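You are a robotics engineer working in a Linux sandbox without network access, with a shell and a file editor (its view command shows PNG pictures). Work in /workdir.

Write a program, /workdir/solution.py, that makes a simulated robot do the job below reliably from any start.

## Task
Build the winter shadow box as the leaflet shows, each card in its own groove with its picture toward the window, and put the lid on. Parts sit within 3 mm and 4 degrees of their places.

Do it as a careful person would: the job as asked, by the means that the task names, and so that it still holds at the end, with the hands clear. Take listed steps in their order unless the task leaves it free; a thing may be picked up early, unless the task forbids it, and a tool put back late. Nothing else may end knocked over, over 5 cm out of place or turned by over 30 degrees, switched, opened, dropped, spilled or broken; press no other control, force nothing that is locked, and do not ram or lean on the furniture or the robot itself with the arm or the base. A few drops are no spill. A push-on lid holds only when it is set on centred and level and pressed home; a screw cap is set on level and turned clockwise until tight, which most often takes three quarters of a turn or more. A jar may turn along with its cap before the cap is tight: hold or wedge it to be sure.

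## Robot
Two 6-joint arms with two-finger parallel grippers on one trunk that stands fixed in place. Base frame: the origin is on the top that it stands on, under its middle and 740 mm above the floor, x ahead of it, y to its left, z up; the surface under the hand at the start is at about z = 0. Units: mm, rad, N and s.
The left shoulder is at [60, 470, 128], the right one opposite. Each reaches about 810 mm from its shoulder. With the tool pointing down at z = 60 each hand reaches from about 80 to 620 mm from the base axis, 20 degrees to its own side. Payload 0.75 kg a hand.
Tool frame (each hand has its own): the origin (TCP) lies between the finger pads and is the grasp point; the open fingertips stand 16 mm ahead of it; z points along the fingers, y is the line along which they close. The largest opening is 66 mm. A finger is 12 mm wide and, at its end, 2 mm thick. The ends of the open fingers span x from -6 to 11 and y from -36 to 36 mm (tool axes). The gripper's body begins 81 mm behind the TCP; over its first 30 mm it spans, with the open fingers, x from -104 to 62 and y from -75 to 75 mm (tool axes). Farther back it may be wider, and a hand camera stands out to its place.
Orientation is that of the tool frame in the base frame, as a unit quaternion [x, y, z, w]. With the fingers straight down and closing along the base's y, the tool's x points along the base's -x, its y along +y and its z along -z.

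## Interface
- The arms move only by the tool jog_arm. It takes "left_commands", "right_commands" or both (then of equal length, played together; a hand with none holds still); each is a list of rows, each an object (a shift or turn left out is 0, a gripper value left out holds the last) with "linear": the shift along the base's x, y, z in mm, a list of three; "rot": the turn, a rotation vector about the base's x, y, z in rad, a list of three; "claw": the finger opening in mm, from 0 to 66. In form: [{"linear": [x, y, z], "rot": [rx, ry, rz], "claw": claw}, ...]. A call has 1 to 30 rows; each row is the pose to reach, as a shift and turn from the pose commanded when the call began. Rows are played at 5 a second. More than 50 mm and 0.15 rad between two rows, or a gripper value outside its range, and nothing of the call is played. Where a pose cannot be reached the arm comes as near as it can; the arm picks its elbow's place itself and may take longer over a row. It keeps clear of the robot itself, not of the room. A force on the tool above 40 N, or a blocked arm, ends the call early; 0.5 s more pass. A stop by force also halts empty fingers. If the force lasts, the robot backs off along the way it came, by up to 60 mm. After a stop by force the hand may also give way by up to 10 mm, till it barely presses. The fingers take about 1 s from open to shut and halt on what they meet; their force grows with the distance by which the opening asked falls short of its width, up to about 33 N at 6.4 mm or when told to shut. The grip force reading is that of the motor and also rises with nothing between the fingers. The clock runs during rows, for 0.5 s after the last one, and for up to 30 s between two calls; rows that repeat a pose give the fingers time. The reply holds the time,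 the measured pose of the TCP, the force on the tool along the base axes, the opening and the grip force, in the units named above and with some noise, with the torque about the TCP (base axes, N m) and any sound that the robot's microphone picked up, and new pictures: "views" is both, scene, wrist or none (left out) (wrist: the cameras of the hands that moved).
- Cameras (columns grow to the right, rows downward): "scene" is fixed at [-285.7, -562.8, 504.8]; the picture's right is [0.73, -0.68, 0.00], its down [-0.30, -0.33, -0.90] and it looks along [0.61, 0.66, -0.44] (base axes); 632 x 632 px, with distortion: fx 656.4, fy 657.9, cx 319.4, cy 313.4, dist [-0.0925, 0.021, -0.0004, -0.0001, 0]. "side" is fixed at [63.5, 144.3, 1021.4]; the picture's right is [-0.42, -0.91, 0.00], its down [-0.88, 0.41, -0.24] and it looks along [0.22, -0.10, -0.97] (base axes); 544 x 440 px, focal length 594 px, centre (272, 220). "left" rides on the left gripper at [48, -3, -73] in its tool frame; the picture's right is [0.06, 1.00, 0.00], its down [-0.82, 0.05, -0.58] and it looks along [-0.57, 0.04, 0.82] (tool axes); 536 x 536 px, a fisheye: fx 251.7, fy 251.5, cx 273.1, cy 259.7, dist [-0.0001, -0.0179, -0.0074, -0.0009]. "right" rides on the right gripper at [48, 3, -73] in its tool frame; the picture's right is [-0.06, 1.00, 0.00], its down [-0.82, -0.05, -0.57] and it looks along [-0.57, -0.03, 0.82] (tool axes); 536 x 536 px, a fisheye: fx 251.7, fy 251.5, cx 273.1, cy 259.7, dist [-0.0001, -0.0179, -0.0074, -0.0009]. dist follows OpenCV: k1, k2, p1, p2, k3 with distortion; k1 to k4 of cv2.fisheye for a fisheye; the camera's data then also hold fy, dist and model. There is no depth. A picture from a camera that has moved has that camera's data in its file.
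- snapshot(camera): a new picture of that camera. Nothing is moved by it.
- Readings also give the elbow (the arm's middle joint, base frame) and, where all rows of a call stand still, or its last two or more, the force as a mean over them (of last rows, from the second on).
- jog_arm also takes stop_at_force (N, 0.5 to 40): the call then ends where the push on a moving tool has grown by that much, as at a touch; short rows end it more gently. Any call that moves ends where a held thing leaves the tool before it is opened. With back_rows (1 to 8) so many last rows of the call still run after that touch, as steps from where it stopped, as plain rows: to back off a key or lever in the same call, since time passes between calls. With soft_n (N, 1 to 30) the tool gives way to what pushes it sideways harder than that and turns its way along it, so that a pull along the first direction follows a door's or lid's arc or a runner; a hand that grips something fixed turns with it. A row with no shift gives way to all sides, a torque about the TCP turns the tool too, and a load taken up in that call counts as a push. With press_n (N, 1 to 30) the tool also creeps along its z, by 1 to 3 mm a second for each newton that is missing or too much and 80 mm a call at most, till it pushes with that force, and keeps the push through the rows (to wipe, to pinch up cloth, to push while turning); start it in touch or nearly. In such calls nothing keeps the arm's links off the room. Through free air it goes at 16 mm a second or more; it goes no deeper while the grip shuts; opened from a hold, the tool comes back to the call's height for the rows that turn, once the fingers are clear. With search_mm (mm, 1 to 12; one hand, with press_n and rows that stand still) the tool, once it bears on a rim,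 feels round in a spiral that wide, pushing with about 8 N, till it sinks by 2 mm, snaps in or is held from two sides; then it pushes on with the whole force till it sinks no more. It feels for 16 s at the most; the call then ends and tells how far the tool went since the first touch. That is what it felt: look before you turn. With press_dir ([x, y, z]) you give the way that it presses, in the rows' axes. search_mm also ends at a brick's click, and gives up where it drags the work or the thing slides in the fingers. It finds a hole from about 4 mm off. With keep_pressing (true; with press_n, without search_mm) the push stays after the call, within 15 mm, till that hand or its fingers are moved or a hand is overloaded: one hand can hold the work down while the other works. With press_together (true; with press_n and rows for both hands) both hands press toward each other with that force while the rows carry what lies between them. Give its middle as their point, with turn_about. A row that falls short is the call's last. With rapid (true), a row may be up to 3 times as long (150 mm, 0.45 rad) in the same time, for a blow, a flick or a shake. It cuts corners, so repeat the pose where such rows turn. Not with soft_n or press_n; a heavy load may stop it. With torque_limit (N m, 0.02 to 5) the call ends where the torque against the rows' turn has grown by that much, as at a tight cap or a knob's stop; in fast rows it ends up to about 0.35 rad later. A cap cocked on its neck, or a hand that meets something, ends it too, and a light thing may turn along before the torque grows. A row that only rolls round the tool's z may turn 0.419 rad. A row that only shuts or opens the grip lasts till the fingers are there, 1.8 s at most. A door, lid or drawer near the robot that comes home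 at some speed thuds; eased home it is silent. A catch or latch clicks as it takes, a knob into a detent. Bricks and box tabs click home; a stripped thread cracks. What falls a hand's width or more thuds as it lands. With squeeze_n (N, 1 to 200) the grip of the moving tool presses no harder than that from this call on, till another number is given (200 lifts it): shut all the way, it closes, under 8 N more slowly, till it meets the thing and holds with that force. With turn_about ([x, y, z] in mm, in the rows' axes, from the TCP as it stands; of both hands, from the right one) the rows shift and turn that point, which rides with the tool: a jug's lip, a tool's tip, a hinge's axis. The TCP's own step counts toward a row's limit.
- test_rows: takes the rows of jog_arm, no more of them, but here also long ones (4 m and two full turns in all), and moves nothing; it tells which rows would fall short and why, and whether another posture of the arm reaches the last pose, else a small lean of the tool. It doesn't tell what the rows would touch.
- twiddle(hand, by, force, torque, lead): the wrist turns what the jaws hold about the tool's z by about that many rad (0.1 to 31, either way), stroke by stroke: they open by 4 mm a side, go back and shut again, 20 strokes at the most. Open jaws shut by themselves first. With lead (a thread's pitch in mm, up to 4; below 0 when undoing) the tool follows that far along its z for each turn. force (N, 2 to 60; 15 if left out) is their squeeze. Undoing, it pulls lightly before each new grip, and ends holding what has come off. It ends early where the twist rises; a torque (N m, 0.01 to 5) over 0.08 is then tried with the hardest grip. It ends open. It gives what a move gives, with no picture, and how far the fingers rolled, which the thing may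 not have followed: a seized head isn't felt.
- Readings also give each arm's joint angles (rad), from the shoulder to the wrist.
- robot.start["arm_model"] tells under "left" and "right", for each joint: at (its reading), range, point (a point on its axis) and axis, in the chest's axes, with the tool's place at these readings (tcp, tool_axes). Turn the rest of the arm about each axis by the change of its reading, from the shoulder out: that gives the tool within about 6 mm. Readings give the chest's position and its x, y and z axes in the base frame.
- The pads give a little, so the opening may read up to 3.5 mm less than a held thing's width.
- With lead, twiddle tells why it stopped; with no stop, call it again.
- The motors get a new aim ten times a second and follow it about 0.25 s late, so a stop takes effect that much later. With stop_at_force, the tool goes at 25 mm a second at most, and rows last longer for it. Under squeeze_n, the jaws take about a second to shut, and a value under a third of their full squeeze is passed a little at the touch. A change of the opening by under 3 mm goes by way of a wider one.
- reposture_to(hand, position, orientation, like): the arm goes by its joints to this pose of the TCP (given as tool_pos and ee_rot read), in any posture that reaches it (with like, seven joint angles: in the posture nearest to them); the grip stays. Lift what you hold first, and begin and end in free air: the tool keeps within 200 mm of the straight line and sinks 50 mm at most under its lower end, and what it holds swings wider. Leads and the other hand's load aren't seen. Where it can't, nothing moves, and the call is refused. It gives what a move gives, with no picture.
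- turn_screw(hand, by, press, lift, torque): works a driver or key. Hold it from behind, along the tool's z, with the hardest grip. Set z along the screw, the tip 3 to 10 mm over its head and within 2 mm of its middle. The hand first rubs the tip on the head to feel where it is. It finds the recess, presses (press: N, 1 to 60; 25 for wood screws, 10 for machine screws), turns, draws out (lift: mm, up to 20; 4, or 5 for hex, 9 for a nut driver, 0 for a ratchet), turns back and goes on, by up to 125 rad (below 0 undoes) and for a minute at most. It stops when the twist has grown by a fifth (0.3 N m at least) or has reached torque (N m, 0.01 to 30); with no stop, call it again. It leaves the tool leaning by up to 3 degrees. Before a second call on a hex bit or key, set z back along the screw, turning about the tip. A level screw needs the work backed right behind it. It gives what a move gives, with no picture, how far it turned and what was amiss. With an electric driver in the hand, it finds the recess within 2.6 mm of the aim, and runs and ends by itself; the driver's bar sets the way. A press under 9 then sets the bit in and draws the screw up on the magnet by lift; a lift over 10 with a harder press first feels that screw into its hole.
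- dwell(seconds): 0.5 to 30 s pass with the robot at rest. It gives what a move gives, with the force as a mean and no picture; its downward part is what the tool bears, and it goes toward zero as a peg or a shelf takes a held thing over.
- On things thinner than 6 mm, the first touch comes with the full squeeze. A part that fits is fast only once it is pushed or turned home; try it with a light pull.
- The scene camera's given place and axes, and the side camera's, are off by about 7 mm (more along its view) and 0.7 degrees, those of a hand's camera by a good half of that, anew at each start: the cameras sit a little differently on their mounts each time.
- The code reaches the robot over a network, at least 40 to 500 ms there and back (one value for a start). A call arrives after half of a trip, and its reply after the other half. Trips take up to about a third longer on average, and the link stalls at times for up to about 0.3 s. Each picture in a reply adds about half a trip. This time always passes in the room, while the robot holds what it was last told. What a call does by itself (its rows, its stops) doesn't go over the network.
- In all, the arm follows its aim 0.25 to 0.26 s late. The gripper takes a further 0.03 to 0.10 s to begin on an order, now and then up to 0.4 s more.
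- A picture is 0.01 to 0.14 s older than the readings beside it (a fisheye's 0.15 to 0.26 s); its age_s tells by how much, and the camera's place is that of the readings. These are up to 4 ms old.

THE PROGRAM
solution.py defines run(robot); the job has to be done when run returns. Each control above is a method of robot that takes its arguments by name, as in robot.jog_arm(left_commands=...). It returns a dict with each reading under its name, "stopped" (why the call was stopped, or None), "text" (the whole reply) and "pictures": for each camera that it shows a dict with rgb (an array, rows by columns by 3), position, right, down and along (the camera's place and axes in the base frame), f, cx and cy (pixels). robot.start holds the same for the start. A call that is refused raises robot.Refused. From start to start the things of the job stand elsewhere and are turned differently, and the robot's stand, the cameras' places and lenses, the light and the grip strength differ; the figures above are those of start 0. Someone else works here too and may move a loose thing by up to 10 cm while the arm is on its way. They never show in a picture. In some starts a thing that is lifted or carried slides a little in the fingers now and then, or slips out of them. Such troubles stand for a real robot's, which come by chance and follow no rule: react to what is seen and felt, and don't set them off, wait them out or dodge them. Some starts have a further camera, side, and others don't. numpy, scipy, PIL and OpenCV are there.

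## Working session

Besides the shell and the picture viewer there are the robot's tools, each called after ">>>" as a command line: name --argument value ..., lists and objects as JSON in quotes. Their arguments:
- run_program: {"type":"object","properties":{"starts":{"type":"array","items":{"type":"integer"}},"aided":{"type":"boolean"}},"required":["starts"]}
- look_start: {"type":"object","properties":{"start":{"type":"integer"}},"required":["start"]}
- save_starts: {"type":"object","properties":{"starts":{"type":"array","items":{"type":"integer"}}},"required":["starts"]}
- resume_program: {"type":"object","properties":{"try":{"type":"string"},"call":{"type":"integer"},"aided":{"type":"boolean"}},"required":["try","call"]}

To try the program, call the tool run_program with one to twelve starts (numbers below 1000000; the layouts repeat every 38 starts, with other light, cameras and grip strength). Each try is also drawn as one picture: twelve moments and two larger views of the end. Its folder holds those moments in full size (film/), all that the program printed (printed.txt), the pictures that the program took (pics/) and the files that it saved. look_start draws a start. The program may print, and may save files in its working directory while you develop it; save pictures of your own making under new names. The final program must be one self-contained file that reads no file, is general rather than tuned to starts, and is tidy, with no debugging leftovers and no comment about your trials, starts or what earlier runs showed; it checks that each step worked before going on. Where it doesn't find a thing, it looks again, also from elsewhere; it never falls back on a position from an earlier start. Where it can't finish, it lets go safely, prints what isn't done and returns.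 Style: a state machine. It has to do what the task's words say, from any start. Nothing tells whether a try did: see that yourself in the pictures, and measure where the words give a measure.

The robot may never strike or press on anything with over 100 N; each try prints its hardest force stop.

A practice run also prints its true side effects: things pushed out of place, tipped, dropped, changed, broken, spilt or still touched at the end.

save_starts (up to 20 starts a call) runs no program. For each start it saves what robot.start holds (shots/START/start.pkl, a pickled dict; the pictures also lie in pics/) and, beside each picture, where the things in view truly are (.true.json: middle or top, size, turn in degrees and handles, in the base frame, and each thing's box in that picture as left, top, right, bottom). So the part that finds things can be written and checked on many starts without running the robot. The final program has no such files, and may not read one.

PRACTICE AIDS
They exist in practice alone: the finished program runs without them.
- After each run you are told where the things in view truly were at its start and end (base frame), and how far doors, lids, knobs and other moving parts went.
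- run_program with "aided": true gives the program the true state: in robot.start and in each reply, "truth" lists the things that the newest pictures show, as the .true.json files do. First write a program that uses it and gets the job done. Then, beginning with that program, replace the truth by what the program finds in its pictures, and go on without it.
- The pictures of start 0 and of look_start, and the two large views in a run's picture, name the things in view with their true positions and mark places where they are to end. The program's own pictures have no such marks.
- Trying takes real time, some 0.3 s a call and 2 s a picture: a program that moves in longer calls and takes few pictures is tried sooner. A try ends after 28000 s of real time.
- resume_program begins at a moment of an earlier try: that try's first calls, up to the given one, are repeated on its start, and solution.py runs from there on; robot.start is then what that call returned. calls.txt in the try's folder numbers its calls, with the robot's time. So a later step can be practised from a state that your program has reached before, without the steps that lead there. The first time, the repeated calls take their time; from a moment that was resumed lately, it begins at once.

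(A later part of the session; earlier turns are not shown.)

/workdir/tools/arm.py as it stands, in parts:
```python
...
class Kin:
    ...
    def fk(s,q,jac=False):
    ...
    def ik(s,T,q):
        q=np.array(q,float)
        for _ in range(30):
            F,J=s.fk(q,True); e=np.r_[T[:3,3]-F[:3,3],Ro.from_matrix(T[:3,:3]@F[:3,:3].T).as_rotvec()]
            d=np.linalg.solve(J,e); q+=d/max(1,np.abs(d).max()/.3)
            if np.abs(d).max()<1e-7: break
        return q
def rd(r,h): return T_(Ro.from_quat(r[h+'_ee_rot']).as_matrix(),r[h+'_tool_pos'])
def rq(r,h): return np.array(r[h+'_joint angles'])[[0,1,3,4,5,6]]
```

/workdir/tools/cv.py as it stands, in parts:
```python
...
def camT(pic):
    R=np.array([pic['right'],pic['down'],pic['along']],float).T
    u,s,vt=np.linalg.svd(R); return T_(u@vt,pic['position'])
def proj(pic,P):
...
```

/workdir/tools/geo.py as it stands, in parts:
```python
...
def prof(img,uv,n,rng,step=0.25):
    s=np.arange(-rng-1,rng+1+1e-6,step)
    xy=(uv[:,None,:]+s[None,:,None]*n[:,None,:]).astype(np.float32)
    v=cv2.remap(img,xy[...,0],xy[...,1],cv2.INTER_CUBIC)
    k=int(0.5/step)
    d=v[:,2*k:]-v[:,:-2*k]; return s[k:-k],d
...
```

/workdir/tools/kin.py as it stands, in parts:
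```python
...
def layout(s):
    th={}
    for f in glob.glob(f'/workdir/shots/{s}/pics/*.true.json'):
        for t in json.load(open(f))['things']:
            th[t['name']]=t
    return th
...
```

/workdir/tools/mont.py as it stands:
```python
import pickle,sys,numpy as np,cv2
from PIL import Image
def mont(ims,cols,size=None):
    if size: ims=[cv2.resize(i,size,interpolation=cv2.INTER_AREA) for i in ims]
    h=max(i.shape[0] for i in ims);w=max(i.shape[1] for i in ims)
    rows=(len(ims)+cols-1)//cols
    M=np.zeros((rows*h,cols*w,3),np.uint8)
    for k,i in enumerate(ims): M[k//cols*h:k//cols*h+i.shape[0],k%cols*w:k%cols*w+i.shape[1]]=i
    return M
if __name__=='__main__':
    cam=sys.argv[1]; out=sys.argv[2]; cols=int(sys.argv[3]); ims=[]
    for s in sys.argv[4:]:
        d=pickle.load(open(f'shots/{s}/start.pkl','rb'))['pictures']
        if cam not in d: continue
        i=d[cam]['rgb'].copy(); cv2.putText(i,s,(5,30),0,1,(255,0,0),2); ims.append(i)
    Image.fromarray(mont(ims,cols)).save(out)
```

View /workdir/v/a.png

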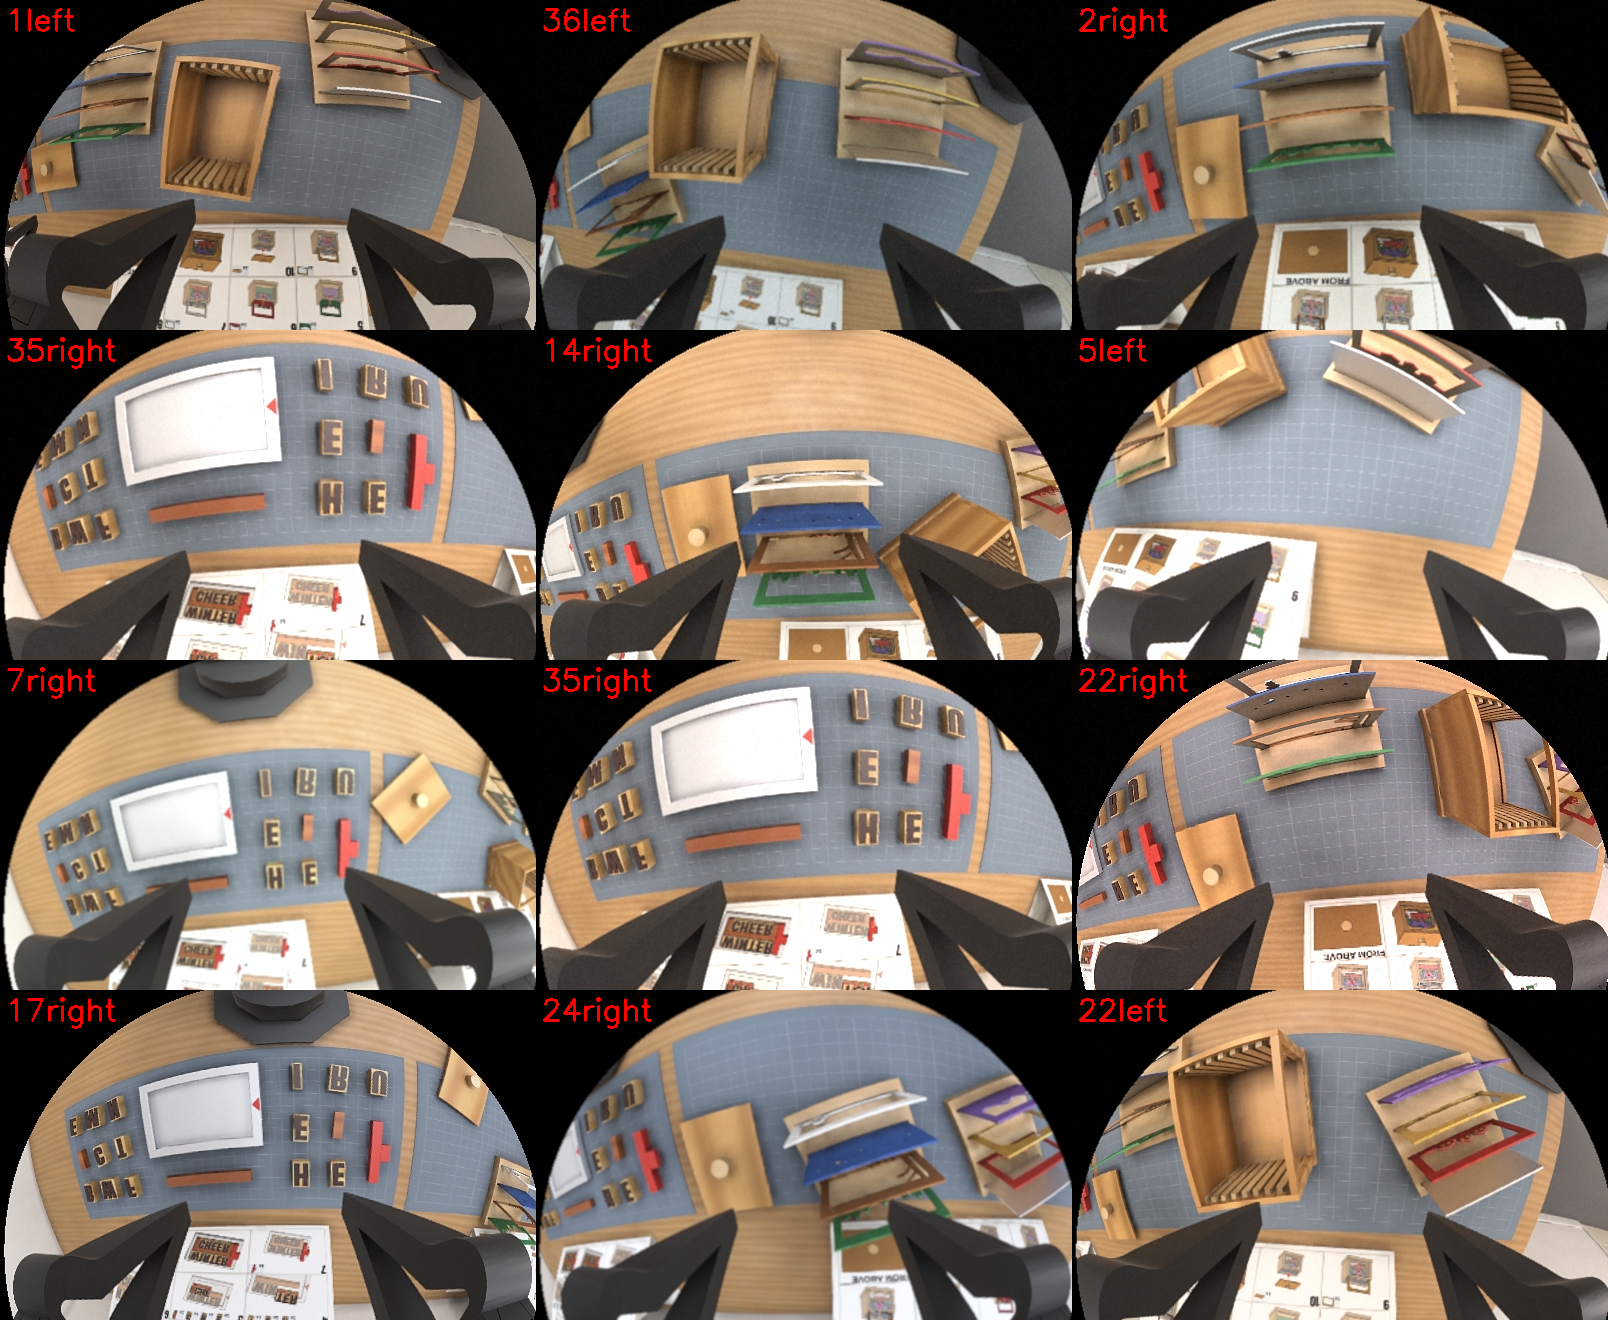

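```bash
cd /workdir; df -h . | tail -1; mkdir -p src; cat > src/a_geom.py <<'E'
from collections import namedtuple

import cv2
import numpy as np
from scipy.optimize import least_squares, linear_sum_assignment
from scipy.spatial.transform import Rotation

X, Y, Z = np.eye(3)
DEG = np.pi / 180


# ------------------------------------------------------------------ poses (4 x 4, mm)

def pose(p=(0, 0, 0), R=None):
    T = np.eye(4)
    T[:3, 3] = p
    if R is not None:
        T[:3, :3] = R
    return T


def turn(rotvec):
    return pose(R=Rotation.from_rotvec(rotvec).as_matrix())


def inv(T):
    return pose(-T[:3, :3].T @ T[:3, 3], T[:3, :3].T)


def apply(T, points):
    return np.asarray(points, float) @ T[:3, :3].T + T[:3, 3]


def from_six(v):
    """Pose from a shift and a rotation vector."""
    return pose(v[:3]) @ turn(v[3:6])


def to_six(T):
    return np.r_[T[:3, 3], Rotation.from_matrix(T[:3, :3]).as_rotvec()]


def gap(T, goal):
    """Shift and turn, along the base axes, that take T to goal."""
    return np.r_[goal[:3, 3] - T[:3, 3], Rotation.from_matrix(goal[:3, :3] @ T[:3, :3].T).as_rotvec()]


def shifted(T, six):
    return pose(T[:3, 3] + six[:3], (turn(six[3:]) @ T)[:3, :3])


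def standing(x, y, yaw, z=0.0):
    return pose((x, y, z)) @ turn(yaw * Z)


def yaw_of(T):
    return np.arctan2(T[1, 0], T[0, 0])


def nearest_rotation(M):
    u, _, vt = np.linalg.svd(np.asarray(M, float))
    return u @ vt


def unit(v):
    return v / (np.linalg.norm(v, axis=-1, keepdims=True) + 1e-12)

E
cat > src/b_vision.py <<'E'

# ------------------------------------------------------------------ pictures and edge fitting

class Picture:
    """A hand camera's picture with its lens, and a mask that leaves out the gripper."""

    def __init__(self, data):
        self.rgb = np.asarray(data["rgb"])
        self.focal = np.array([data["f"], data.get("fy", data["f"])], float)
        self.centre = np.array([data["cx"], data["cy"]], float)
        self.dist = np.asarray(data["dist"], float)
        axes = np.array([data["right"], data["down"], data["along"]], float).T
        self.read_pose = pose(data["position"], nearest_rotation(axes))
        self.smooth = cv2.GaussianBlur(self.rgb.astype(np.float32), (0, 0), 0.7)
        self.log = np.log(self.smooth + 25)
        rows, cols = np.indices(self.rgb.shape[:2])
        height, width = rows.shape
        self.lit = np.hypot(rows - height / 2, cols - width / 2) < 0.5 * min(rows.shape) - 12
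        self.lit &= np.hypot(rows - self.centre[1], cols - self.centre[0]) < 0.5 * min(rows.shape) - 8
        self.free = self.lit & ~self.gripper_mask()

    def gripper_mask(self):
        top, low = self.smooth.max(2), self.smooth.min(2)
        height, width = top.shape
        limit = 0.42 * np.percentile(top[self.lit], 85)
        dark = ((top < limit) & (top - low < 6 + 0.22 * top)).astype(np.uint8)
        dark = cv2.morphologyEx(dark, cv2.MORPH_OPEN, np.ones((5, 5), np.uint8))
        dark[:int(0.3 * height)] = 0
        _, labels = cv2.connectedComponents(dark)
        own = np.isin(labels, np.unique(labels[int(0.7 * height):])) & (dark > 0)
        return cv2.dilate(own.astype(np.uint8), np.ones((9, 9), np.uint8)) > 0

    def project(self, points):
        """Pixels of points given in the camera's frame."""
        radius = np.hypot(points[..., 0], points[..., 1]) + 1e-9
        angle = np.minimum(np.arctan2(radius, points[..., 2]), 1.35)
        k, a2 = self.dist, angle * angle
        scale = angle * (1 + a2 * (k[0] + a2 * (k[1] + a2 * (k[2] + a2 * k[3])))) / radius
        return points[..., :2] * scale[..., None] * self.focal + self.centre

    def inside(self, mask, uv):
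        col = np.clip(np.round(uv[..., 0]).astype(int), 0, mask.shape[1] - 1)
        row = np.clip(np.round(uv[..., 1]).astype(int), 0, mask.shape[0] - 1)
        return mask[row, col]

    @staticmethod
    def sample(image, uv):
        uv = uv.astype(np.float32)
        return cv2.remap(image, uv[..., 0], uv[..., 1], cv2.INTER_LINEAR, borderMode=cv2.BORDER_REPLICATE)

    def slopes(self, uv, normal, reach, step=0.5):
        """Change of log colour per pixel along each normal, within reach of uv."""
        offsets = np.arange(-reach - step, reach + 1.5 * step, step)
        line = uv[:, None] + offsets[None, :, None] * normal[:, None]
        along = normal[:, None, ::-1] * [0.8, -0.8]
        ahead, behind = line + 0.6 * normal[:, None], line - 0.6 * normal[:, None]
        change = sum(self.sample(self.log, ahead + s * along) - self.sample(self.log, behind + s * along)
                     for s in (-1, 1))
        return offsets, change / 2.4


Edge = namedtuple("Edge", "a b bright tag mode", defaults=(None, "", None))
Fit = namedtuple("Fit", "pose modes score support information")


class Shape:
    """Straight edges of a thing, the boxes that may hide them, and ways in which it may deform.

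    An edge's `bright` points to its brighter side where that is known. Its `mode` maps
    points to their shifts per unit of each deformation.
    """

    def __init__(self, edges, boxes=(), mode_spread=(), spacing=3.0):
        self.edges, self.mode_spread = edges, np.array(mode_spread, float)
        self.boxes = np.array(boxes, float).reshape(-1, 2, 3)
        points, along, bright, tags, modes, index = [], [], [], [], [], []
        for i, edge in enumerate(edges):
            a, span = np.array(edge.a, float), np.subtract(edge.b, edge.a)
            count = max(1, int(round(np.linalg.norm(span) / spacing)))
            run = a + np.outer((np.arange(count) + 0.5) / count, span)
            points.append(run)
            along += [span / count] * count
            bright += [np.zeros(3) if edge.bright is None else edge.bright] * count
            tags += [edge.tag] * count
            index += [i] * count
            modes.append(edge.mode(run) if edge.mode else np.zeros((count, len(self.mode_spread), 3)))
        self.points, self.modes = np.concatenate(points), np.concatenate(modes)
        self.along, self.bright = np.array(along, float), np.array(bright, float)
        self.tags, self.index = np.array(tags), np.array(index)

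    def bent(self, modes):
        return self.points + np.einsum("nkj,k->nj", self.modes, modes)


def hidden(points, eye, boxes, skin=0.2):
    """Which points lie behind one of the axis-parallel boxes, seen from eye."""
    if not len(boxes):
        return np.zeros(len(points), bool)
    ray = eye - points
    ray = np.where(np.abs(ray) < 1e-9, 1e-9, ray)[:, None]
    near, far = (boxes[None, :, 0] + skin - points[:, None]) / ray, (boxes[None, :, 1] - skin - points[:, None]) / ray
    enter, leave = np.minimum(near, far).max(2), np.maximum(near, far).min(2)
    return ((enter < leave) & (leave > 0) & (enter < 1)).any(1)


Sight = namedtuple("Sight", "index uv normal sign weight")


def sight(pic, shape, T, modes, blockers=(), mask=None):
    """Where the visible edge points of a shape at pose T (camera frame) fall in the picture."""
    points = shape.bent(modes)
    seen = apply(T, points)
    uv = pic.project(seen)
    ok = pic.inside(pic.free if mask is None else mask, uv)
    ok[ok] = ~hidden(shape.points[ok], inv(T)[:3, 3], shape.boxes)
    for frame, boxes in blockers:
        ok[ok] = ~hidden(apply(inv(frame), seen[ok]), inv(frame)[:3, 3], boxes)
    index = np.nonzero(ok)[0]
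    seen, uv = seen[index], uv[index]
    tangent = (pic.project(seen + 0.1 * shape.along[index] @ T[:3, :3].T) - uv) * 10
    normal = unit(tangent)[:, ::-1] * [1, -1]
    sign = ((pic.project(seen + 0.1 * shape.bright[index] @ T[:3, :3].T) - uv) * normal).sum(1) * 10
    sign = np.where(np.abs(sign) > 0.15, np.sign(sign), 0)
    return Sight(index, uv, normal, sign, np.minimum(np.linalg.norm(tangent, axis=1) / 3, 1.5))


def edge_strength(pic, view, reach):
    offsets, slope = pic.slopes(view.uv, view.normal, reach)
    strength = np.sqrt((slope ** 2).mean(2) + 2 * slope.var(2))
    wrong_way = view.sign[:, None] * slope.mean(2) < 0
    return offsets, np.where(wrong_way, 0, strength)


def edge_peaks(pic, view, reach):
    """Sub-pixel offsets and trust (0 to 1) of all edges that cross each point's normal."""
    offsets, strength = edge_strength(pic, view, reach)
    left, mid, right = strength[:, :-2], strength[:, 1:-1], strength[:, 2:]
    peak = (mid > left) & (mid >= right) & (mid > 0.012)
    fine = np.clip(0.25 * (left - right) / np.minimum(left - 2 * mid + right, -1e-9), -0.25, 0.25)
    return offsets[1:-1] + fine, np.where(peak, mid ** 2 / (mid ** 2 + 0.035 ** 2), 0)


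def image_jacobian(pic, shape, T, modes, view):
    """Pixels along the normals per shift and turn of the shape (own axes) and per deformation."""
    points = shape.bent(modes)[view.index]
    seen = apply(T, points)
    per_mm = np.stack([((pic.project(seen + 0.01 * T[:3, k]) - view.uv) * view.normal).sum(1) * 100
                       for k in range(3)], 1)
    return np.hstack([per_mm, np.cross(points, per_mm), np.einsum("nkj,nj->nk", shape.modes[view.index], per_mm)])


def fit_shape(pic, shape, start, prior, reaches=(4, 2.5, 1.5), modes=None, blockers=(), mask=None):
    """Moves a shape from its start pose (camera frame) onto the picture's edges.

    prior is (pose, 6 x 6 information in that pose's own axes).
    """
    T, count = start, len(shape.mode_spread)
    modes = np.zeros(count) if modes is None else np.array(modes, float)
    pull = np.zeros((6 + count, 6 + count))
    pull[:6, :6], pull[6:, 6:] = prior[1], np.diag(shape.mode_spread ** -2.0)
    information = pull
    for reach in reaches:
        view = sight(pic, shape, T, modes, blockers, mask)
        if len(view.index) < 8:
            return Fit(T, modes, 0.0, {}, information[:6, :6])
        found, trust = edge_peaks(pic, view, reach)
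        J = image_jacobian(pic, shape, T, modes, view)
        away, step = np.r_[to_six(inv(prior[0]) @ T), modes], np.zeros(6 + count)
        for width in reach * np.array([0.7, 0.55, 0.45, 0.35, 0.3, 0.3]):
            liking = trust * np.exp(-0.5 * ((found - (J @ step)[:, None]) / width) ** 2)
            best = liking.argmax(1)[:, None]
            target = np.take_along_axis(found, best, 1)[:, 0]
            weight = np.take_along_axis(liking, best, 1)[:, 0] * view.weight / (0.5 + width) ** 2
            information = J.T @ (J * weight[:, None])
            step = np.linalg.solve(information + pull, J.T @ (weight * target) - pull @ away)
        T, modes = T @ from_six(step), modes + step[6:]
    view = sight(pic, shape, T, modes, blockers, mask)
    if len(view.index) < 8:
        return Fit(T, modes, 0.0, {}, information[:6, :6])
    found, trust = edge_peaks(pic, view, 1.5)
    match = (trust * np.exp(-0.5 * (found / 0.7) ** 2)).max(1)
    tags = shape.tags[view.index]
    support = {tag: ((match * view.weight)[tags == tag].sum(), view.weight[tags == tag].sum()) for tag in set(tags)}
    information = information + np.diag(np.r_[np.zeros(6), shape.mode_spread ** -2.0])
    if count:
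        information = information[:6, :6] - information[:6, 6:] @ np.linalg.solve(information[6:, 6:],
                                                                                  information[6:, :6])
    return Fit(T, modes, (match * view.weight).sum() / (view.weight.sum() + 5), support, information)


def spread(mm, degrees, about=(0, 0, 0)):
    """Information of a pose that is known to so many mm and degrees about a point of its own."""
    lever = np.eye(6)
    lever[:3, 3:] = np.cross(np.eye(3), about).T
    sigma = np.r_[np.broadcast_to(mm, 3), np.broadcast_to(degrees, 3) * DEG]
    return lever.T @ np.diag(sigma ** -2.0) @ lever


def sweep(pic, camera, shape, centre, radius, yaws, keep=6, cell=1.5):
    """Poses on the table, within radius of centre, at which a shape's level edges match best."""
    level = [e for e in shape.edges if abs(e.a[2] - e.b[2]) < 1e-6 and e.tag in shape.outline]
    half = int((radius + 115) / cell)
    size, rim = 2 * half + 1, int(112 / cell)
    ticks = (np.arange(size) - half) * cell
    east, north = np.meshgrid(ticks + centre[0], ticks + centre[1])
    layers = {}
    for height in {e.a[2] for e in level}:
        uv = pic.project(apply(inv(camera), np.dstack([east, north, np.full_like(east, height)])))
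        flat = cv2.GaussianBlur(pic.sample(pic.log, uv), (0, 0), 0.8)
        layers[height] = np.dstack([flat, pic.inside(pic.free, uv).astype(np.float32)])
    found = []
    for yaw in yaws:
        warp = cv2.getRotationMatrix2D((half, half), yaw / DEG, 1.0)
        maps = {}
        for height, layer in layers.items():
            turned = cv2.warpAffine(layer, warp, (size, size))
            colour, free = np.ascontiguousarray(turned[..., :3]), turned[..., 3] > 0.99
            slope = [cv2.Sobel(colour, cv2.CV_32F, 1 - k, k, scale=0.125) for k in (0, 1)]
            grey = [cv2.transform(s, np.full((1, 3), 1 / 3, np.float32)) for s in slope]
            power = [3 * cv2.transform(s * s, np.full((1, 3), 1 / 3, np.float32)) - 2 * g * g
                     for s, g in zip(slope, grey)]
            for k in (0, 1):
                clear = np.maximum(power[k] - 3 * power[1 - k], 0) / (power[k] + 0.02 ** 2)
                for sign in (-1, 0, 1):
                    answer = cv2.dilate(clear * (sign * grey[k] >= 0), np.ones((3, 3), np.uint8))
                    maps[height, k, sign] = np.cumsum(np.where(free, answer, np.float32(0.25)), axis=k)
        total, length = 0, 0
        for e in level:
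            low, high = np.round(np.sort([e.a[:2], e.b[:2]], axis=0) / cell).astype(int)
            k = int(high[0] - low[0] > high[1] - low[1])
            sums = maps[e.a[2], k, 0 if e.bright is None else int(np.sign(e.bright[k]))]
            total = total + (sums[rim + high[1]:size - rim + high[1], rim + high[0]:size - rim + high[0]]
                             - sums[rim + low[1]:size - rim + low[1], rim + low[0]:size - rim + low[0]])
            length += (high - low).max()
        for _ in range(3):
            row, col = np.unravel_index(total.argmax(), total.shape)
            place = standing(*centre[:2], yaw) @ pose((ticks[rim + col], ticks[rim + row], 0))
            found.append((total[row, col] / length, place))
            total[max(row - 4, 0):row + 5, max(col - 4, 0):col + 5] = 0
    chosen = []
    for score, place in sorted(found, key=lambda item: -item[0]):
        if len(chosen) < keep and all(np.linalg.norm(gap(place, other) / [6, 6, 6, 1, 1, 7 * DEG]) > 1
                                      for _, other in chosen):
            chosen.append((score, place))
    return chosen

E
cat > src/c_shapes.py <<'E'

# ------------------------------------------------------------------ the things of the job
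# Case, racks and cards: x along the cards, -y the way the pictures and the window face, z up.

CARD_HALF, CARD_HEIGHT = 65.0, 105.0
RIM, FLOOR, RIB_TOP = 134.0, 22.0, 127.2
WALL_IN, WALL_OUT = (65.5, 44.0), (71.5, 50.0)
GROOVES = 38.5 - 11.0 * np.arange(8)


def ring(half_x, half_y, z, tag, bright=0):
    """Edges of a level rectangle; bright is 1 where the outside is brighter, -1 the inside."""
    edges = []
    for s in (-1, 1):
        edges.append(Edge((s * half_x, -half_y, z), (s * half_x, half_y, z), bright * s * X if bright else None, tag))
        edges.append(Edge((-half_x, s * half_y, z), (half_x, s * half_y, z), bright * s * Y if bright else None, tag))
    return edges


def case_shape(filled=0):
    """The case with cards in its first so many grooves."""
    (xi, yi), (xo, yo) = WALL_IN, WALL_OUT
    edges = ring(xo + 0.1, yo + 0.1, RIM, "rim") + ring(xi - 0.1, yi - 0.1, RIM, "rim", 1)
    edges += ring(74, 53, 0, "foot")
    edges += [Edge((-60, -yi, 125), (60, -yi, 125), None, "window"), Edge((-60, -yo, 125), (60, -yo, 125), None, "window"),
              Edge((-60, -53, 21), (60, -53, 21), None, "window")]
    boxes = [((-xo, yi, 0), (xo, yo, RIM)), ((-xo, -yo, 125), (xo, -yi, RIM)), ((-74, -53, 0), (74, 53, 21))]
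    for s in (-1, 1):
        boxes.append(((min(s * xi, s * xo), -yo, 0), (max(s * xi, s * xo), yo, RIM)))
        edges += [Edge((s * xo, t * yo, 26), (s * xo, t * yo, 130), None, "corner") for t in (-1, 1)]
        for y in GROOVES[filled:]:
            edges += [Edge((s * 60.5, y + t * 1.5, 40), (s * 60.5, y + t * 1.5, 121), t * Y, "rib") for t in (-1, 1)]
    if filled:
        boxes.append(((-xi, GROOVES[filled - 1] - 1, FLOOR), (xi, yi, FLOOR + CARD_HEIGHT)))
    shape = Shape(edges, boxes)
    shape.outline = ("rim",)
    return shape

E
cat > tools/dev.py <<'E'
import sys,pickle,glob,json,time
import numpy as np
from PIL import Image
np.set_printoptions(suppress=True,precision=2,linewidth=220)
for f in sorted(glob.glob('/workdir/src/[a-y]_*.py')): exec(compile(open(f).read(),f,'exec'))
from mont import mont
def overlay(pic,items,sc=2,img=None,mask=None):
    if img is None: img=cv2.resize(pic.rgb,None,fx=sc,fy=sc,interpolation=cv2.INTER_CUBIC)
    for shape,T,modes,*c in items:
        v=sight(pic,shape,T,np.zeros(len(shape.mode_spread)) if modes is None else modes,mask=mask)
        for u in (v.uv+.5)*sc-.5: cv2.circle(img,tuple(np.round(u*16).astype(int)),10 if sc>1 else 4,c[0] if c else (0,255,0),-1,cv2.LINE_AA,4)
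    return img
def save(ims,cols,name='a'): Image.fromarray(mont(ims,cols)).save(f'/workdir/v/{name}.png')
def label(i,t): cv2.putText(i,str(t),(5,22),0,0.6,(255,0,0),2); return i
def shot(s): return pickle.load(open(f'/workdir/shots/{s}/start.pkl','rb'))
def layout(s):
    th={}
    for f in glob.glob(f'/workdir/shots/{s}/pics/*.true.json'):
        for t in json.load(open(f))['things']: th[t['name']]=t
    return th
def tpose(t): return standing(*t['centre'][:2],t['yaw']*DEG)
def sup(f): return ' '.join(f'{k}:{a:.0f}/{b:.0f}' for k,(a,b) in sorted(f.support.items()))
E
cat > tools/t7.py <<'E'
from dev import *
sh=case_shape(); out={}
for run,s in (('006_start2',2),('006_start0',0),('006_start12',12)):
    L=pickle.load(open(f'/workdir/runs/{run}/log.pkl','rb')); W=tpose(layout(s)['shadow box case'])
    if s==12: W=standing(258,128,10*DEG)
    ims=[]; out[s]=[]
    for r in L:
        if r['tag']!='cal': continue
        t0=time.time(); pic=Picture(r['pictures']['left']); C=pic.read_pose
        c=sweep(pic,C,sh,W[:3,3],50,yaw_of(W)+np.arange(-9,10,3)*DEG,keep=4); t1=time.time()
        fs=[fit_shape(pic,sh,inv(C)@p,(inv(C)@p,spread(8,5,(0,0,134))),reaches=(6,5,4,2.5,1.5)) for _,p in c]
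        f=max(fs,key=lambda f:f.score); print(s,[round(x[0],2) for x in c],[round(x.score,2) for x in fs],sup(f),round(t1-t0,2),round(time.time()-t1,2))
        ims.append(label(overlay(pic,[(sh,f.pose,None)],1),round(f.score,2))[:400])
        out[s].append(({k:v for k,v in r.items() if k!='pictures'},C,f.pose,f.score,f.information))
    if s==12: save(ims[:12],4)
pickle.dump(out,open('/workdir/v/cal.pkl','wb'))
E
cd tools; python3 t7.py | sed 's/np.float64//g;s/np.float32//g' | awk 'NR%3==0'
```

```text
/dev/vda        252G  1.8G   80G   3% /
2 [(0.91), (0.79), (0.75), (0.72)] [(0.86), (0.32), (0.33), (0.38)] rib:239/276 rim:378/433 window:73/88 0.05 0.13
2 [(0.92), (0.73), (0.72), (0.7)] [(0.77), (0.43), (0.77), (0.49)] corner:11/13 foot:24/28 rib:163/218 rim:260/314 window:20/38 0.05 0.13
2 [(0.93), (0.77), (0.73), (0.72)] [(0.87), (0.49), (0.43), (0.49)] corner:16/19 foot:24/27 rib:198/220 rim:260/300 window:29/38 0.06 0.11
2 [(0.86), (0.83), (0.74), (0.73)] [(0.55), (0.85), (0.37), (0.45)] rib:230/272 rim:365/420 window:78/92 0.06 0.13
2 [(0.75), (0.69), (0.67), (0.65)] [(0.55), (0.3), (0.47), (0.28)] corner:13/23 foot:4/40 rib:230/328 rim:181/371 window:35/72 0.06 0.13
2 [(0.83), (0.73), (0.72), (0.72)] [(0.37), (0.54), (0.46), (0.59)] rib:220/313 rim:197/396 window:64/94 0.05 0.13
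2 [(0.78), (0.69), (0.65), (0.62)] [(0.75), (0.45), (0.47), (0.33)] corner:15/25 foot:41/44 rib:322/407 rim:241/347 window:56/73 0.05 0.13
0 [(0.93), (0.79), (0.79), (0.71)] [(0.84), (0.23), (0.34), (0.84)] rib:235/282 rim:371/436 window:78/92 0.05 0.13
0 [(0.9), (0.74), (0.7), (0.69)] [(0.77), (0.45), (0.34), (0.37)] corner:10/13 foot:19/28 rib:175/236 rim:251/310 window:51/63 0.05 0.13
0 [(0.81), (0.78), (0.69), (0.62)] [(0.77), (0.82), (0.43), (0.29)] corner:30/35 foot:53/60 rib:187/218 rim:237/294 window:46/57 0.05 0.12
0 [(0.85), (0.69), (0.67), (0.66)] [(0.83), (0.35), (0.51), (0.55)] rib:198/251 rim:336/386 window:68/82 0.06 0.13
0 [(0.88), (0.7), (0.67), (0.65)] [(0.8), (0.43), (0.3), (0.25)] corner:20/24 foot:35/41 rib:284/340 rim:314/407 window:75/93 0.06 0.14
0 [(0.79), (0.69), (0.68), (0.67)] [(0.83), (0.46), (0.34), (0.53)] rib:281/333 rim:308/361 window:63/82 0.05 0.13
0 [(0.79), (0.69), (0.67), (0.66)] [(0.71), (0.56), (0.37), (0.55)] corner:2/3 rib:262/386 rim:289/379 window:35/54 0.05 0.13
12 [(0.79), (0.64), (0.64), (0.61)] [(0.82), (0.54), (0.53), (0.35)] rib:168/209 rim:281/335 window:67/82 0.05 0.12
12 [(0.88), (0.78), (0.73), (0.7)] [(0.87), (0.71), (0.38), (0.38)] corner:51/62 foot:56/63 rib:200/214 rim:211/251 window:33/43 0.05 0.1
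12 [(0.92), (0.8), (0.75), (0.74)] [(0.82), (0.65), (0.44), (0.49)] corner:11/14 foot:26/29 rib:186/226 rim:267/322 window:51/65 0.05 0.13
12 [(0.75), (0.66), (0.65), (0.6)] [(0.86), (0.39), (0.86), (0.86)] corner:12/14 foot:28/31 rib:170/183 rim:184/225 window:49/57 0.05 0.1
12 [(0.83), (0.7), (0.66), (0.65)] [(0.72), (0.64), (0.4), (0.42)] corner:15/19 foot:24/31 rib:261/394 rim:270/351 window:45/53 0.05 0.12
12 [(0.94), (0.81), (0.79), (0.69)] [(0.81), (0.51), (0.59), (0.4)] corner:2/2 rib:172/221 rim:286/341 window:56/69 0.05 0.13
12 [(0.92), (0.78), (0.73), (0.72)] [(0.84), (0.71), (0.49), (0.84)] corner:41/49 foot:51/58 rib:177/196 rim:205/252 window:33/42 0.05 0.1
```

View /workdir/v/a.png

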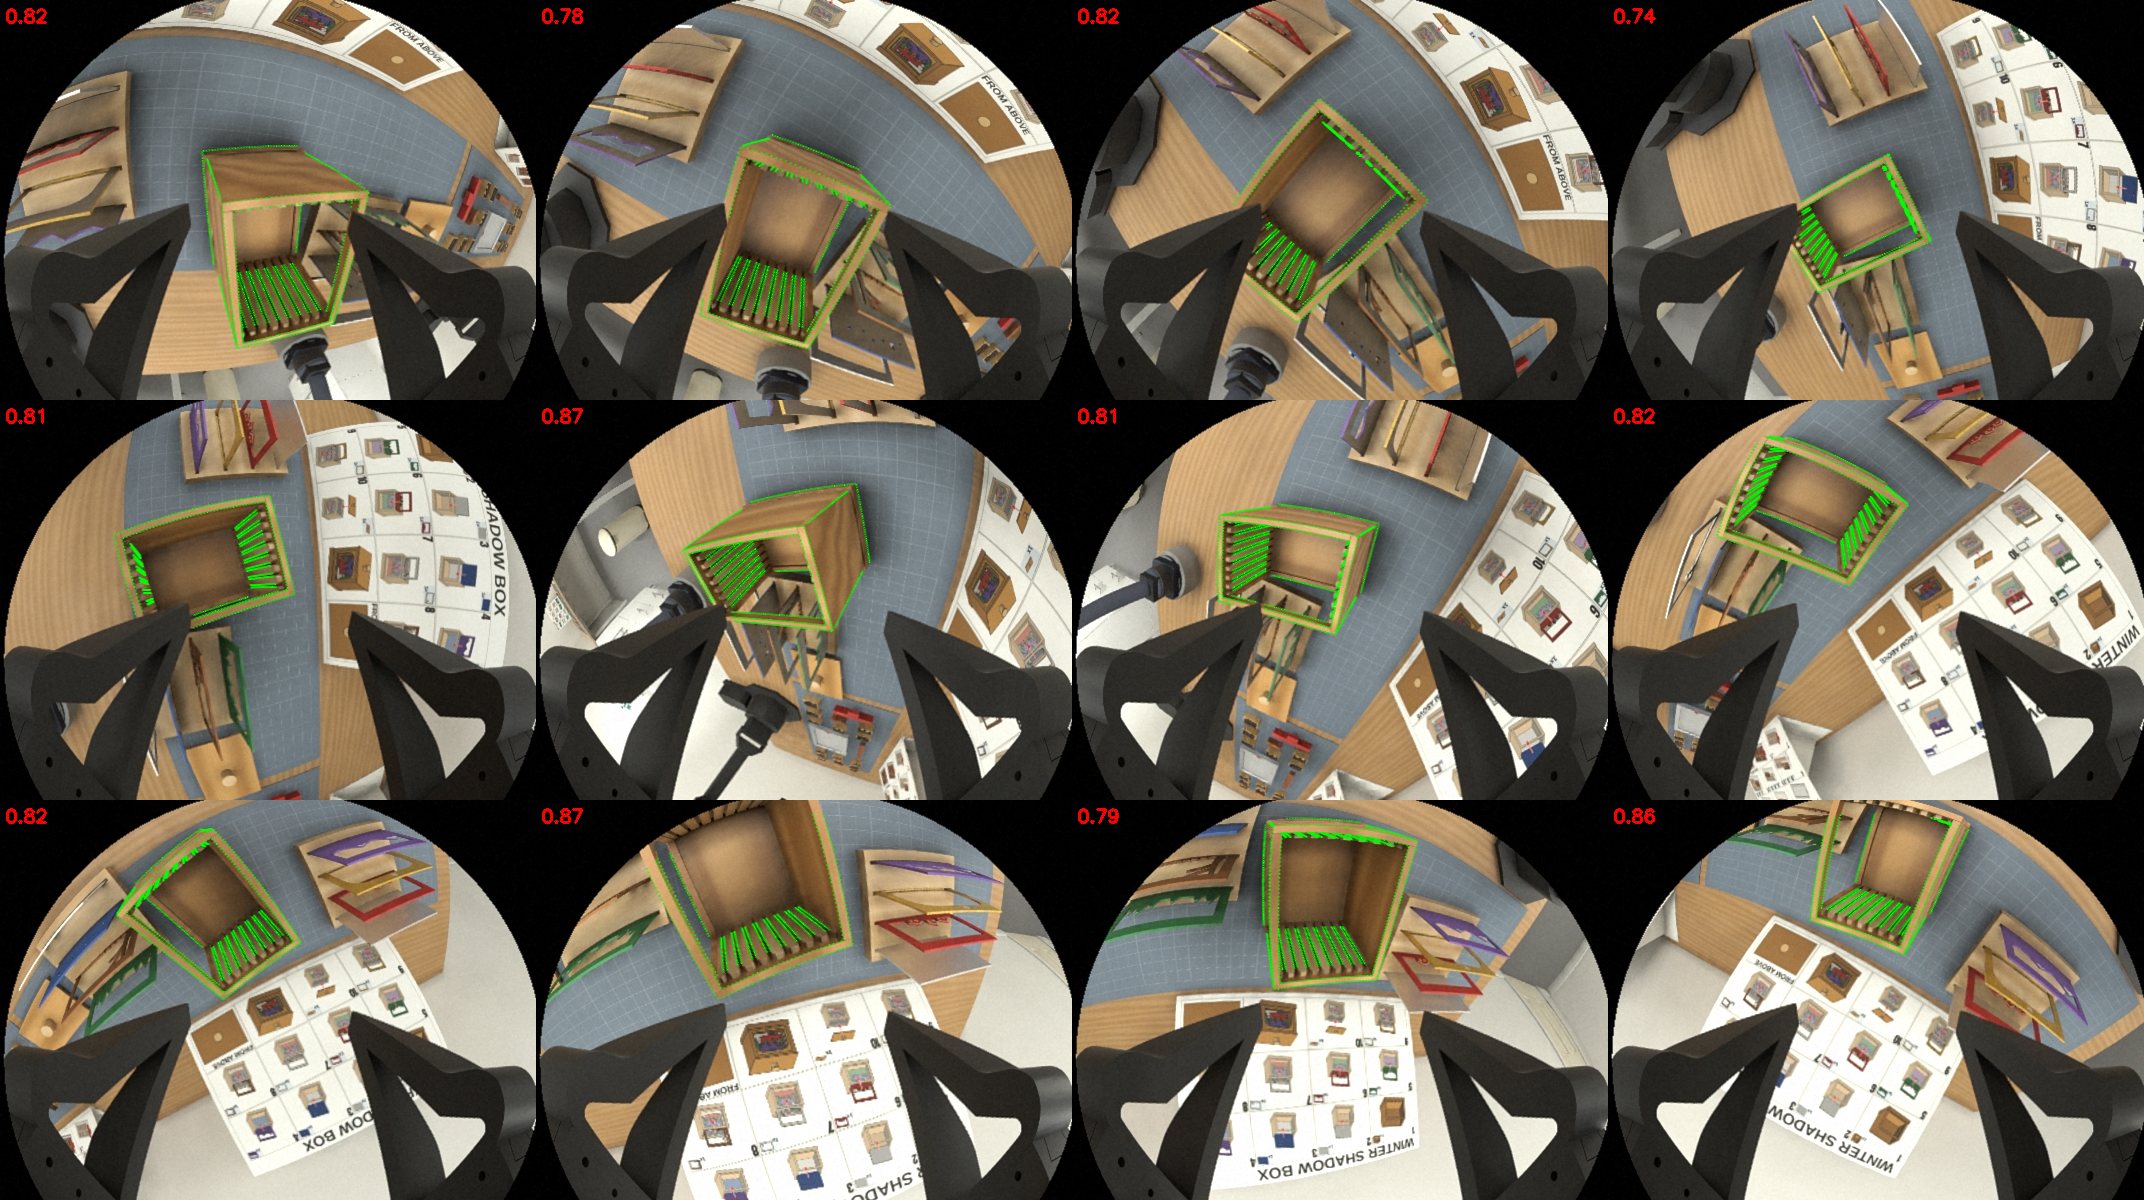

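```bash
cd /workdir; cat > tools/t8.py <<'E'
from dev import *
from arm import Kin,rq,rd
sh=case_shape(); out=pickle.load(open('/workdir/v/cal.pkl','rb')); rng=np.random.default_rng(0)
new={}
for run,s in (('006_start2',2),('006_start0',0),('006_start12',12)):
    L=[r for r in pickle.load(open(f'/workdir/runs/{run}/log.pkl','rb')) if r['tag']=='cal']; new[s]=[]
    for r,(r0,C,T,sc,info) in zip(L,out[s]):
        pic=Picture(r['pictures']['left']); best=fit_shape(pic,sh,T,(T,spread(20,10)))
        for k in range(30):
            if best.score>0.8 or (k>10 and best.score>0.72): break
            T1=best.pose@pose((0,0,134))@from_six(rng.normal(size=6)*[2,2,3,.04,.04,.02])@pose((0,0,-134))
            f=fit_shape(pic,sh,T1,(T1,spread(20,10)),reaches=(8,6,4,2.5,1.5))
            if f.score>best.score: best=f
        best=fit_shape(pic,sh,best.pose,(best.pose,spread(20,10)),reaches=(1.5,1.5))
        new[s].append((r0,C,best.pose,best.score,best.information))
    print(np.array([x[3] for x in new[s]]))
pickle.dump(new,open('/workdir/v/cal2.pkl','wb'))
E
cat > tools/t9.py <<'E'
from dev import *
from arm import Kin,rq,rd
D=pickle.load(open('/workdir/v/cal2.pkl','rb'))
for s,data in D.items():
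    K=Kin(shot(s)['arm_model']['left']); W0=tpose(layout(s)['shadow box case'])
    if s==12: W0=standing(258,128,10*DEG)
    M=np.mean([inv(rd(r,'left'))@C for r,C,*_ in data],0); M[:3,:3]=nearest_rotation(M[:3,:3])
    qs=[K.ik(C@inv(M),rq(r,'left')) for r,C,*_ in data]
    def feats(q):
        T,J=K.fk(q,True)
        # gravity levers
        A=J[3:].T; out=[]
        for pt in (T[:3,3]-120*T[:3,2],T[:3,3]-200*T[:3,2],T[:3,3]-120*T[:3,2]-100*T[:3,0]):
            Jp=J[:3].T+np.cross(A,pt-T[:3,3]); out.append(-Jp[:,2]/100)
        return np.array(out)
    F=[feats(q) for q in qs]
    def res(x,lvl):
        out=[]
        for q,f,(r,C,T,sc,info) in zip(qs,F,data):
            dq=x[:6].copy()
            if lvl>=1: dq+=x[15:21]*f[0]
            if lvl>=2: dq+=x[21:27]*(f[2]-f[0])
            if lvl>=3: dq+=x[27:33]*np.tanh(f[0]*8)
            P=K.fk(q+dq*1e-3)@M@from_six(x[6:12]*[1,1,1,1e-3,1e-3,1e-3])
            W=W0@pose((x[12],x[13],0))@turn(Z*x[14]*1e-3)
            e=gap(P@T@pose((0,0,134)),W@pose((0,0,134))); out.append(e*[1,1,1,200,200,200])
        return np.r_[np.ravel(out),x[:6]/300,x[6:9]/10,x[9:12]/20,x[12:14]/.5,x[14]/5,x[15:]/300]
    for lvl in range(4):
        r=least_squares(res,np.zeros(33),args=(lvl,)); e=r.fun[:6*len(data)].reshape(-1,6)
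        print(s,lvl,'rms mm',e[:,:3].std(0),'mrad',e[:,3:].std(0)*5,'\n    off',r.x[:6].round(),'mount',r.x[6:12].round(1),'sag',r.x[15:21].round(1),r.x[21:27].round(1),r.x[27:33].round(1))
E
cd tools; python3 t8.py; python3 t9.py
```

```text
[0.74 0.86 0.86 0.74 0.79 0.77 0.67 0.79 0.87 0.83 0.85 0.85 0.53 0.79 0.82 0.68 0.69 0.86 0.76 0.83 0.75]
[0.67 0.79 0.84 0.71 0.68 0.77 0.78 0.82 0.82 0.73 0.85 0.83 0.74 0.79 0.8  0.77 0.79 0.83 0.73 0.84 0.71]
[0.82 0.78 0.82 0.74 0.81 0.87 0.81 0.82 0.82 0.87 0.79 0.86 0.79 0.8  0.72 0.82 0.7  0.81 0.78 0.77 0.84]
2 0 rms mm [0.57 0.94 2.57] mrad [6.46 9.84 1.98] 
    off [ 35.   6.   3. -79. -30.  19.] mount [-4.   1.2 -1.9 -5.6 -4.8 -2.6] sag [0. 0. 0. 0. 0. 0.] [0. 0. 0. 0. 0. 0.] [0. 0. 0. 0. 0. 0.]
2 1 rms mm [0.57 0.9  2.42] mrad [6.73 9.2  3.34] 
    off [  35.  -21. -138.  -80.  -22.   20.] mount [-4.   0.1 -0.3 -5.6 -5.2 -2.8] sag [  0.    6.9  43.3   5.9 -21.2   7.9] [0. 0. 0. 0. 0. 0.] [0. 0. 0. 0. 0. 0.]
2 2 rms mm [0.55 0.89 2.36] mrad [6.07 8.68 3.63] 
    off [  35.  -33. -171.  -79.  -21.   19.] mount [-3.9 -1.1 -0.5 -3.8 -4.8 -2.6] sag [  0.    9.5  54.    8.  -27.3   1.9] [ -0.   10.1 -11.3  -4.7   4.6  13.1] [0. 0. 0. 0. 0. 0.]
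2 3 rms mm [0.53 0.9  2.38] mrad [5.87 8.64 3.69] 
    off [ 35. -16. -86. -79. -21.  19.] mount [-3.9 -1.2 -0.4 -3.9 -4.8 -2.5] sag [ -0.    9.5  54.5  22.6 -41.2  -0.4] [ -0.   10.1 -11.3  -4.6   4.8  13.2] [ -0.  -16.5 -86.4  -3.7   2.8  15.4]
0 0 rms mm [0.4  0.4  0.56] mrad [3.53 2.88 1.47] 
    off [  7.  -9.  18.  13. -43. -25.] mount [-3.7  2.2 -3.6 -8.5  1.9  2.3] sag [0. 0. 0. 0. 0. 0.] [0. 0. 0. 0. 0. 0.] [0. 0. 0. 0. 0. 0.]
0 1 rms mm [0.26 0.28 0.47] mrad [3.96 1.71 1.58] 
    off [  6. -14.  53.  13. -41. -25.] mount [-3.7  1.7 -2.8 -8.6  2.   2.4] sag [ -0.    0.3 -11.2  11.1   8.5   1.9] [0. 0. 0. 0. 0. 0.] [0. 0. 0. 0. 0. 0.]
0 2 rms mm [0.25 0.29 0.42] mrad [3.74 1.85 1.48] 
    off [  6. -17.  47.  14. -42. -25.] mount [-3.7  1.2 -3.3 -5.7  2.2  2.6] sag [ 0.   1.  -8.9 11.3  6.7  0.7] [-0.   3.7 -4.4 -4.3 -0.4  1.6] [0. 0. 0. 0. 0. 0.]
0 3 rms mm [0.26 0.29 0.42] mrad [3.73 1.83 1.48] 
    off [  6.  -8.  24.  14. -42. -25.] mount [-3.7  1.2 -3.3 -5.6  2.2  2.6] sag [-0.   0.9 -9.1 10.2  3.8 -0.2] [ 0.   3.7 -4.4 -4.4 -0.4  1.6] [-0.  -8.4 23.8  0.3  0.6  5.5]
12 0 rms mm [0.35 0.44 0.53] mrad [1.99 3.34 1.53] 
    off [ -1.   5.  -1. -30.  22. -21.] mount [ 1.3  2.8 -1.1 -0.1  3.   1.9] sag [0. 0. 0. 0. 0. 0.] [0. 0. 0. 0. 0. 0.] [0. 0. 0. 0. 0. 0.]
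12 1 rms mm [0.28 0.38 0.28] mrad [2.56 3.78 1.66] 
    off [ -1.  15. -16. -30.  22. -21.] mount [ 1.3  3.  -1.5  0.2  2.7  1.7] sag [  0.   -1.9   4.5  -6.3  -5.1 -14.6] [0. 0. 0. 0. 0. 0.] [0. 0. 0. 0. 0. 0.]
12 2 rms mm [0.29 0.33 0.29] mrad [2.46 3.75 1.69] 
    off [ -1.  16. -25. -30.  23. -21.] mount [ 1.4  2.6 -1.5  3.5  2.8  1.8] sag [-0.  -1.8  6.5 -5.6 -4.7 -1.2] [-0.  -1.   1.2 -3.7 -4.1  8.5] [0. 0. 0. 0. 0. 0.]
12 3 rms mm [0.3  0.33 0.29] mrad [2.48 3.7  1.71] 
    off [ -1.   7. -13. -30.  23. -21.] mount [ 1.4  2.6 -1.6  3.5  2.8  1.8] sag [-0.  -1.6  6.8 -7.5  4.1 -0.2] [ 0.  -0.9  1.2 -3.6 -4.1  8.5] [  0.    7.5 -12.6   0.5  -1.7  -3.7]
```

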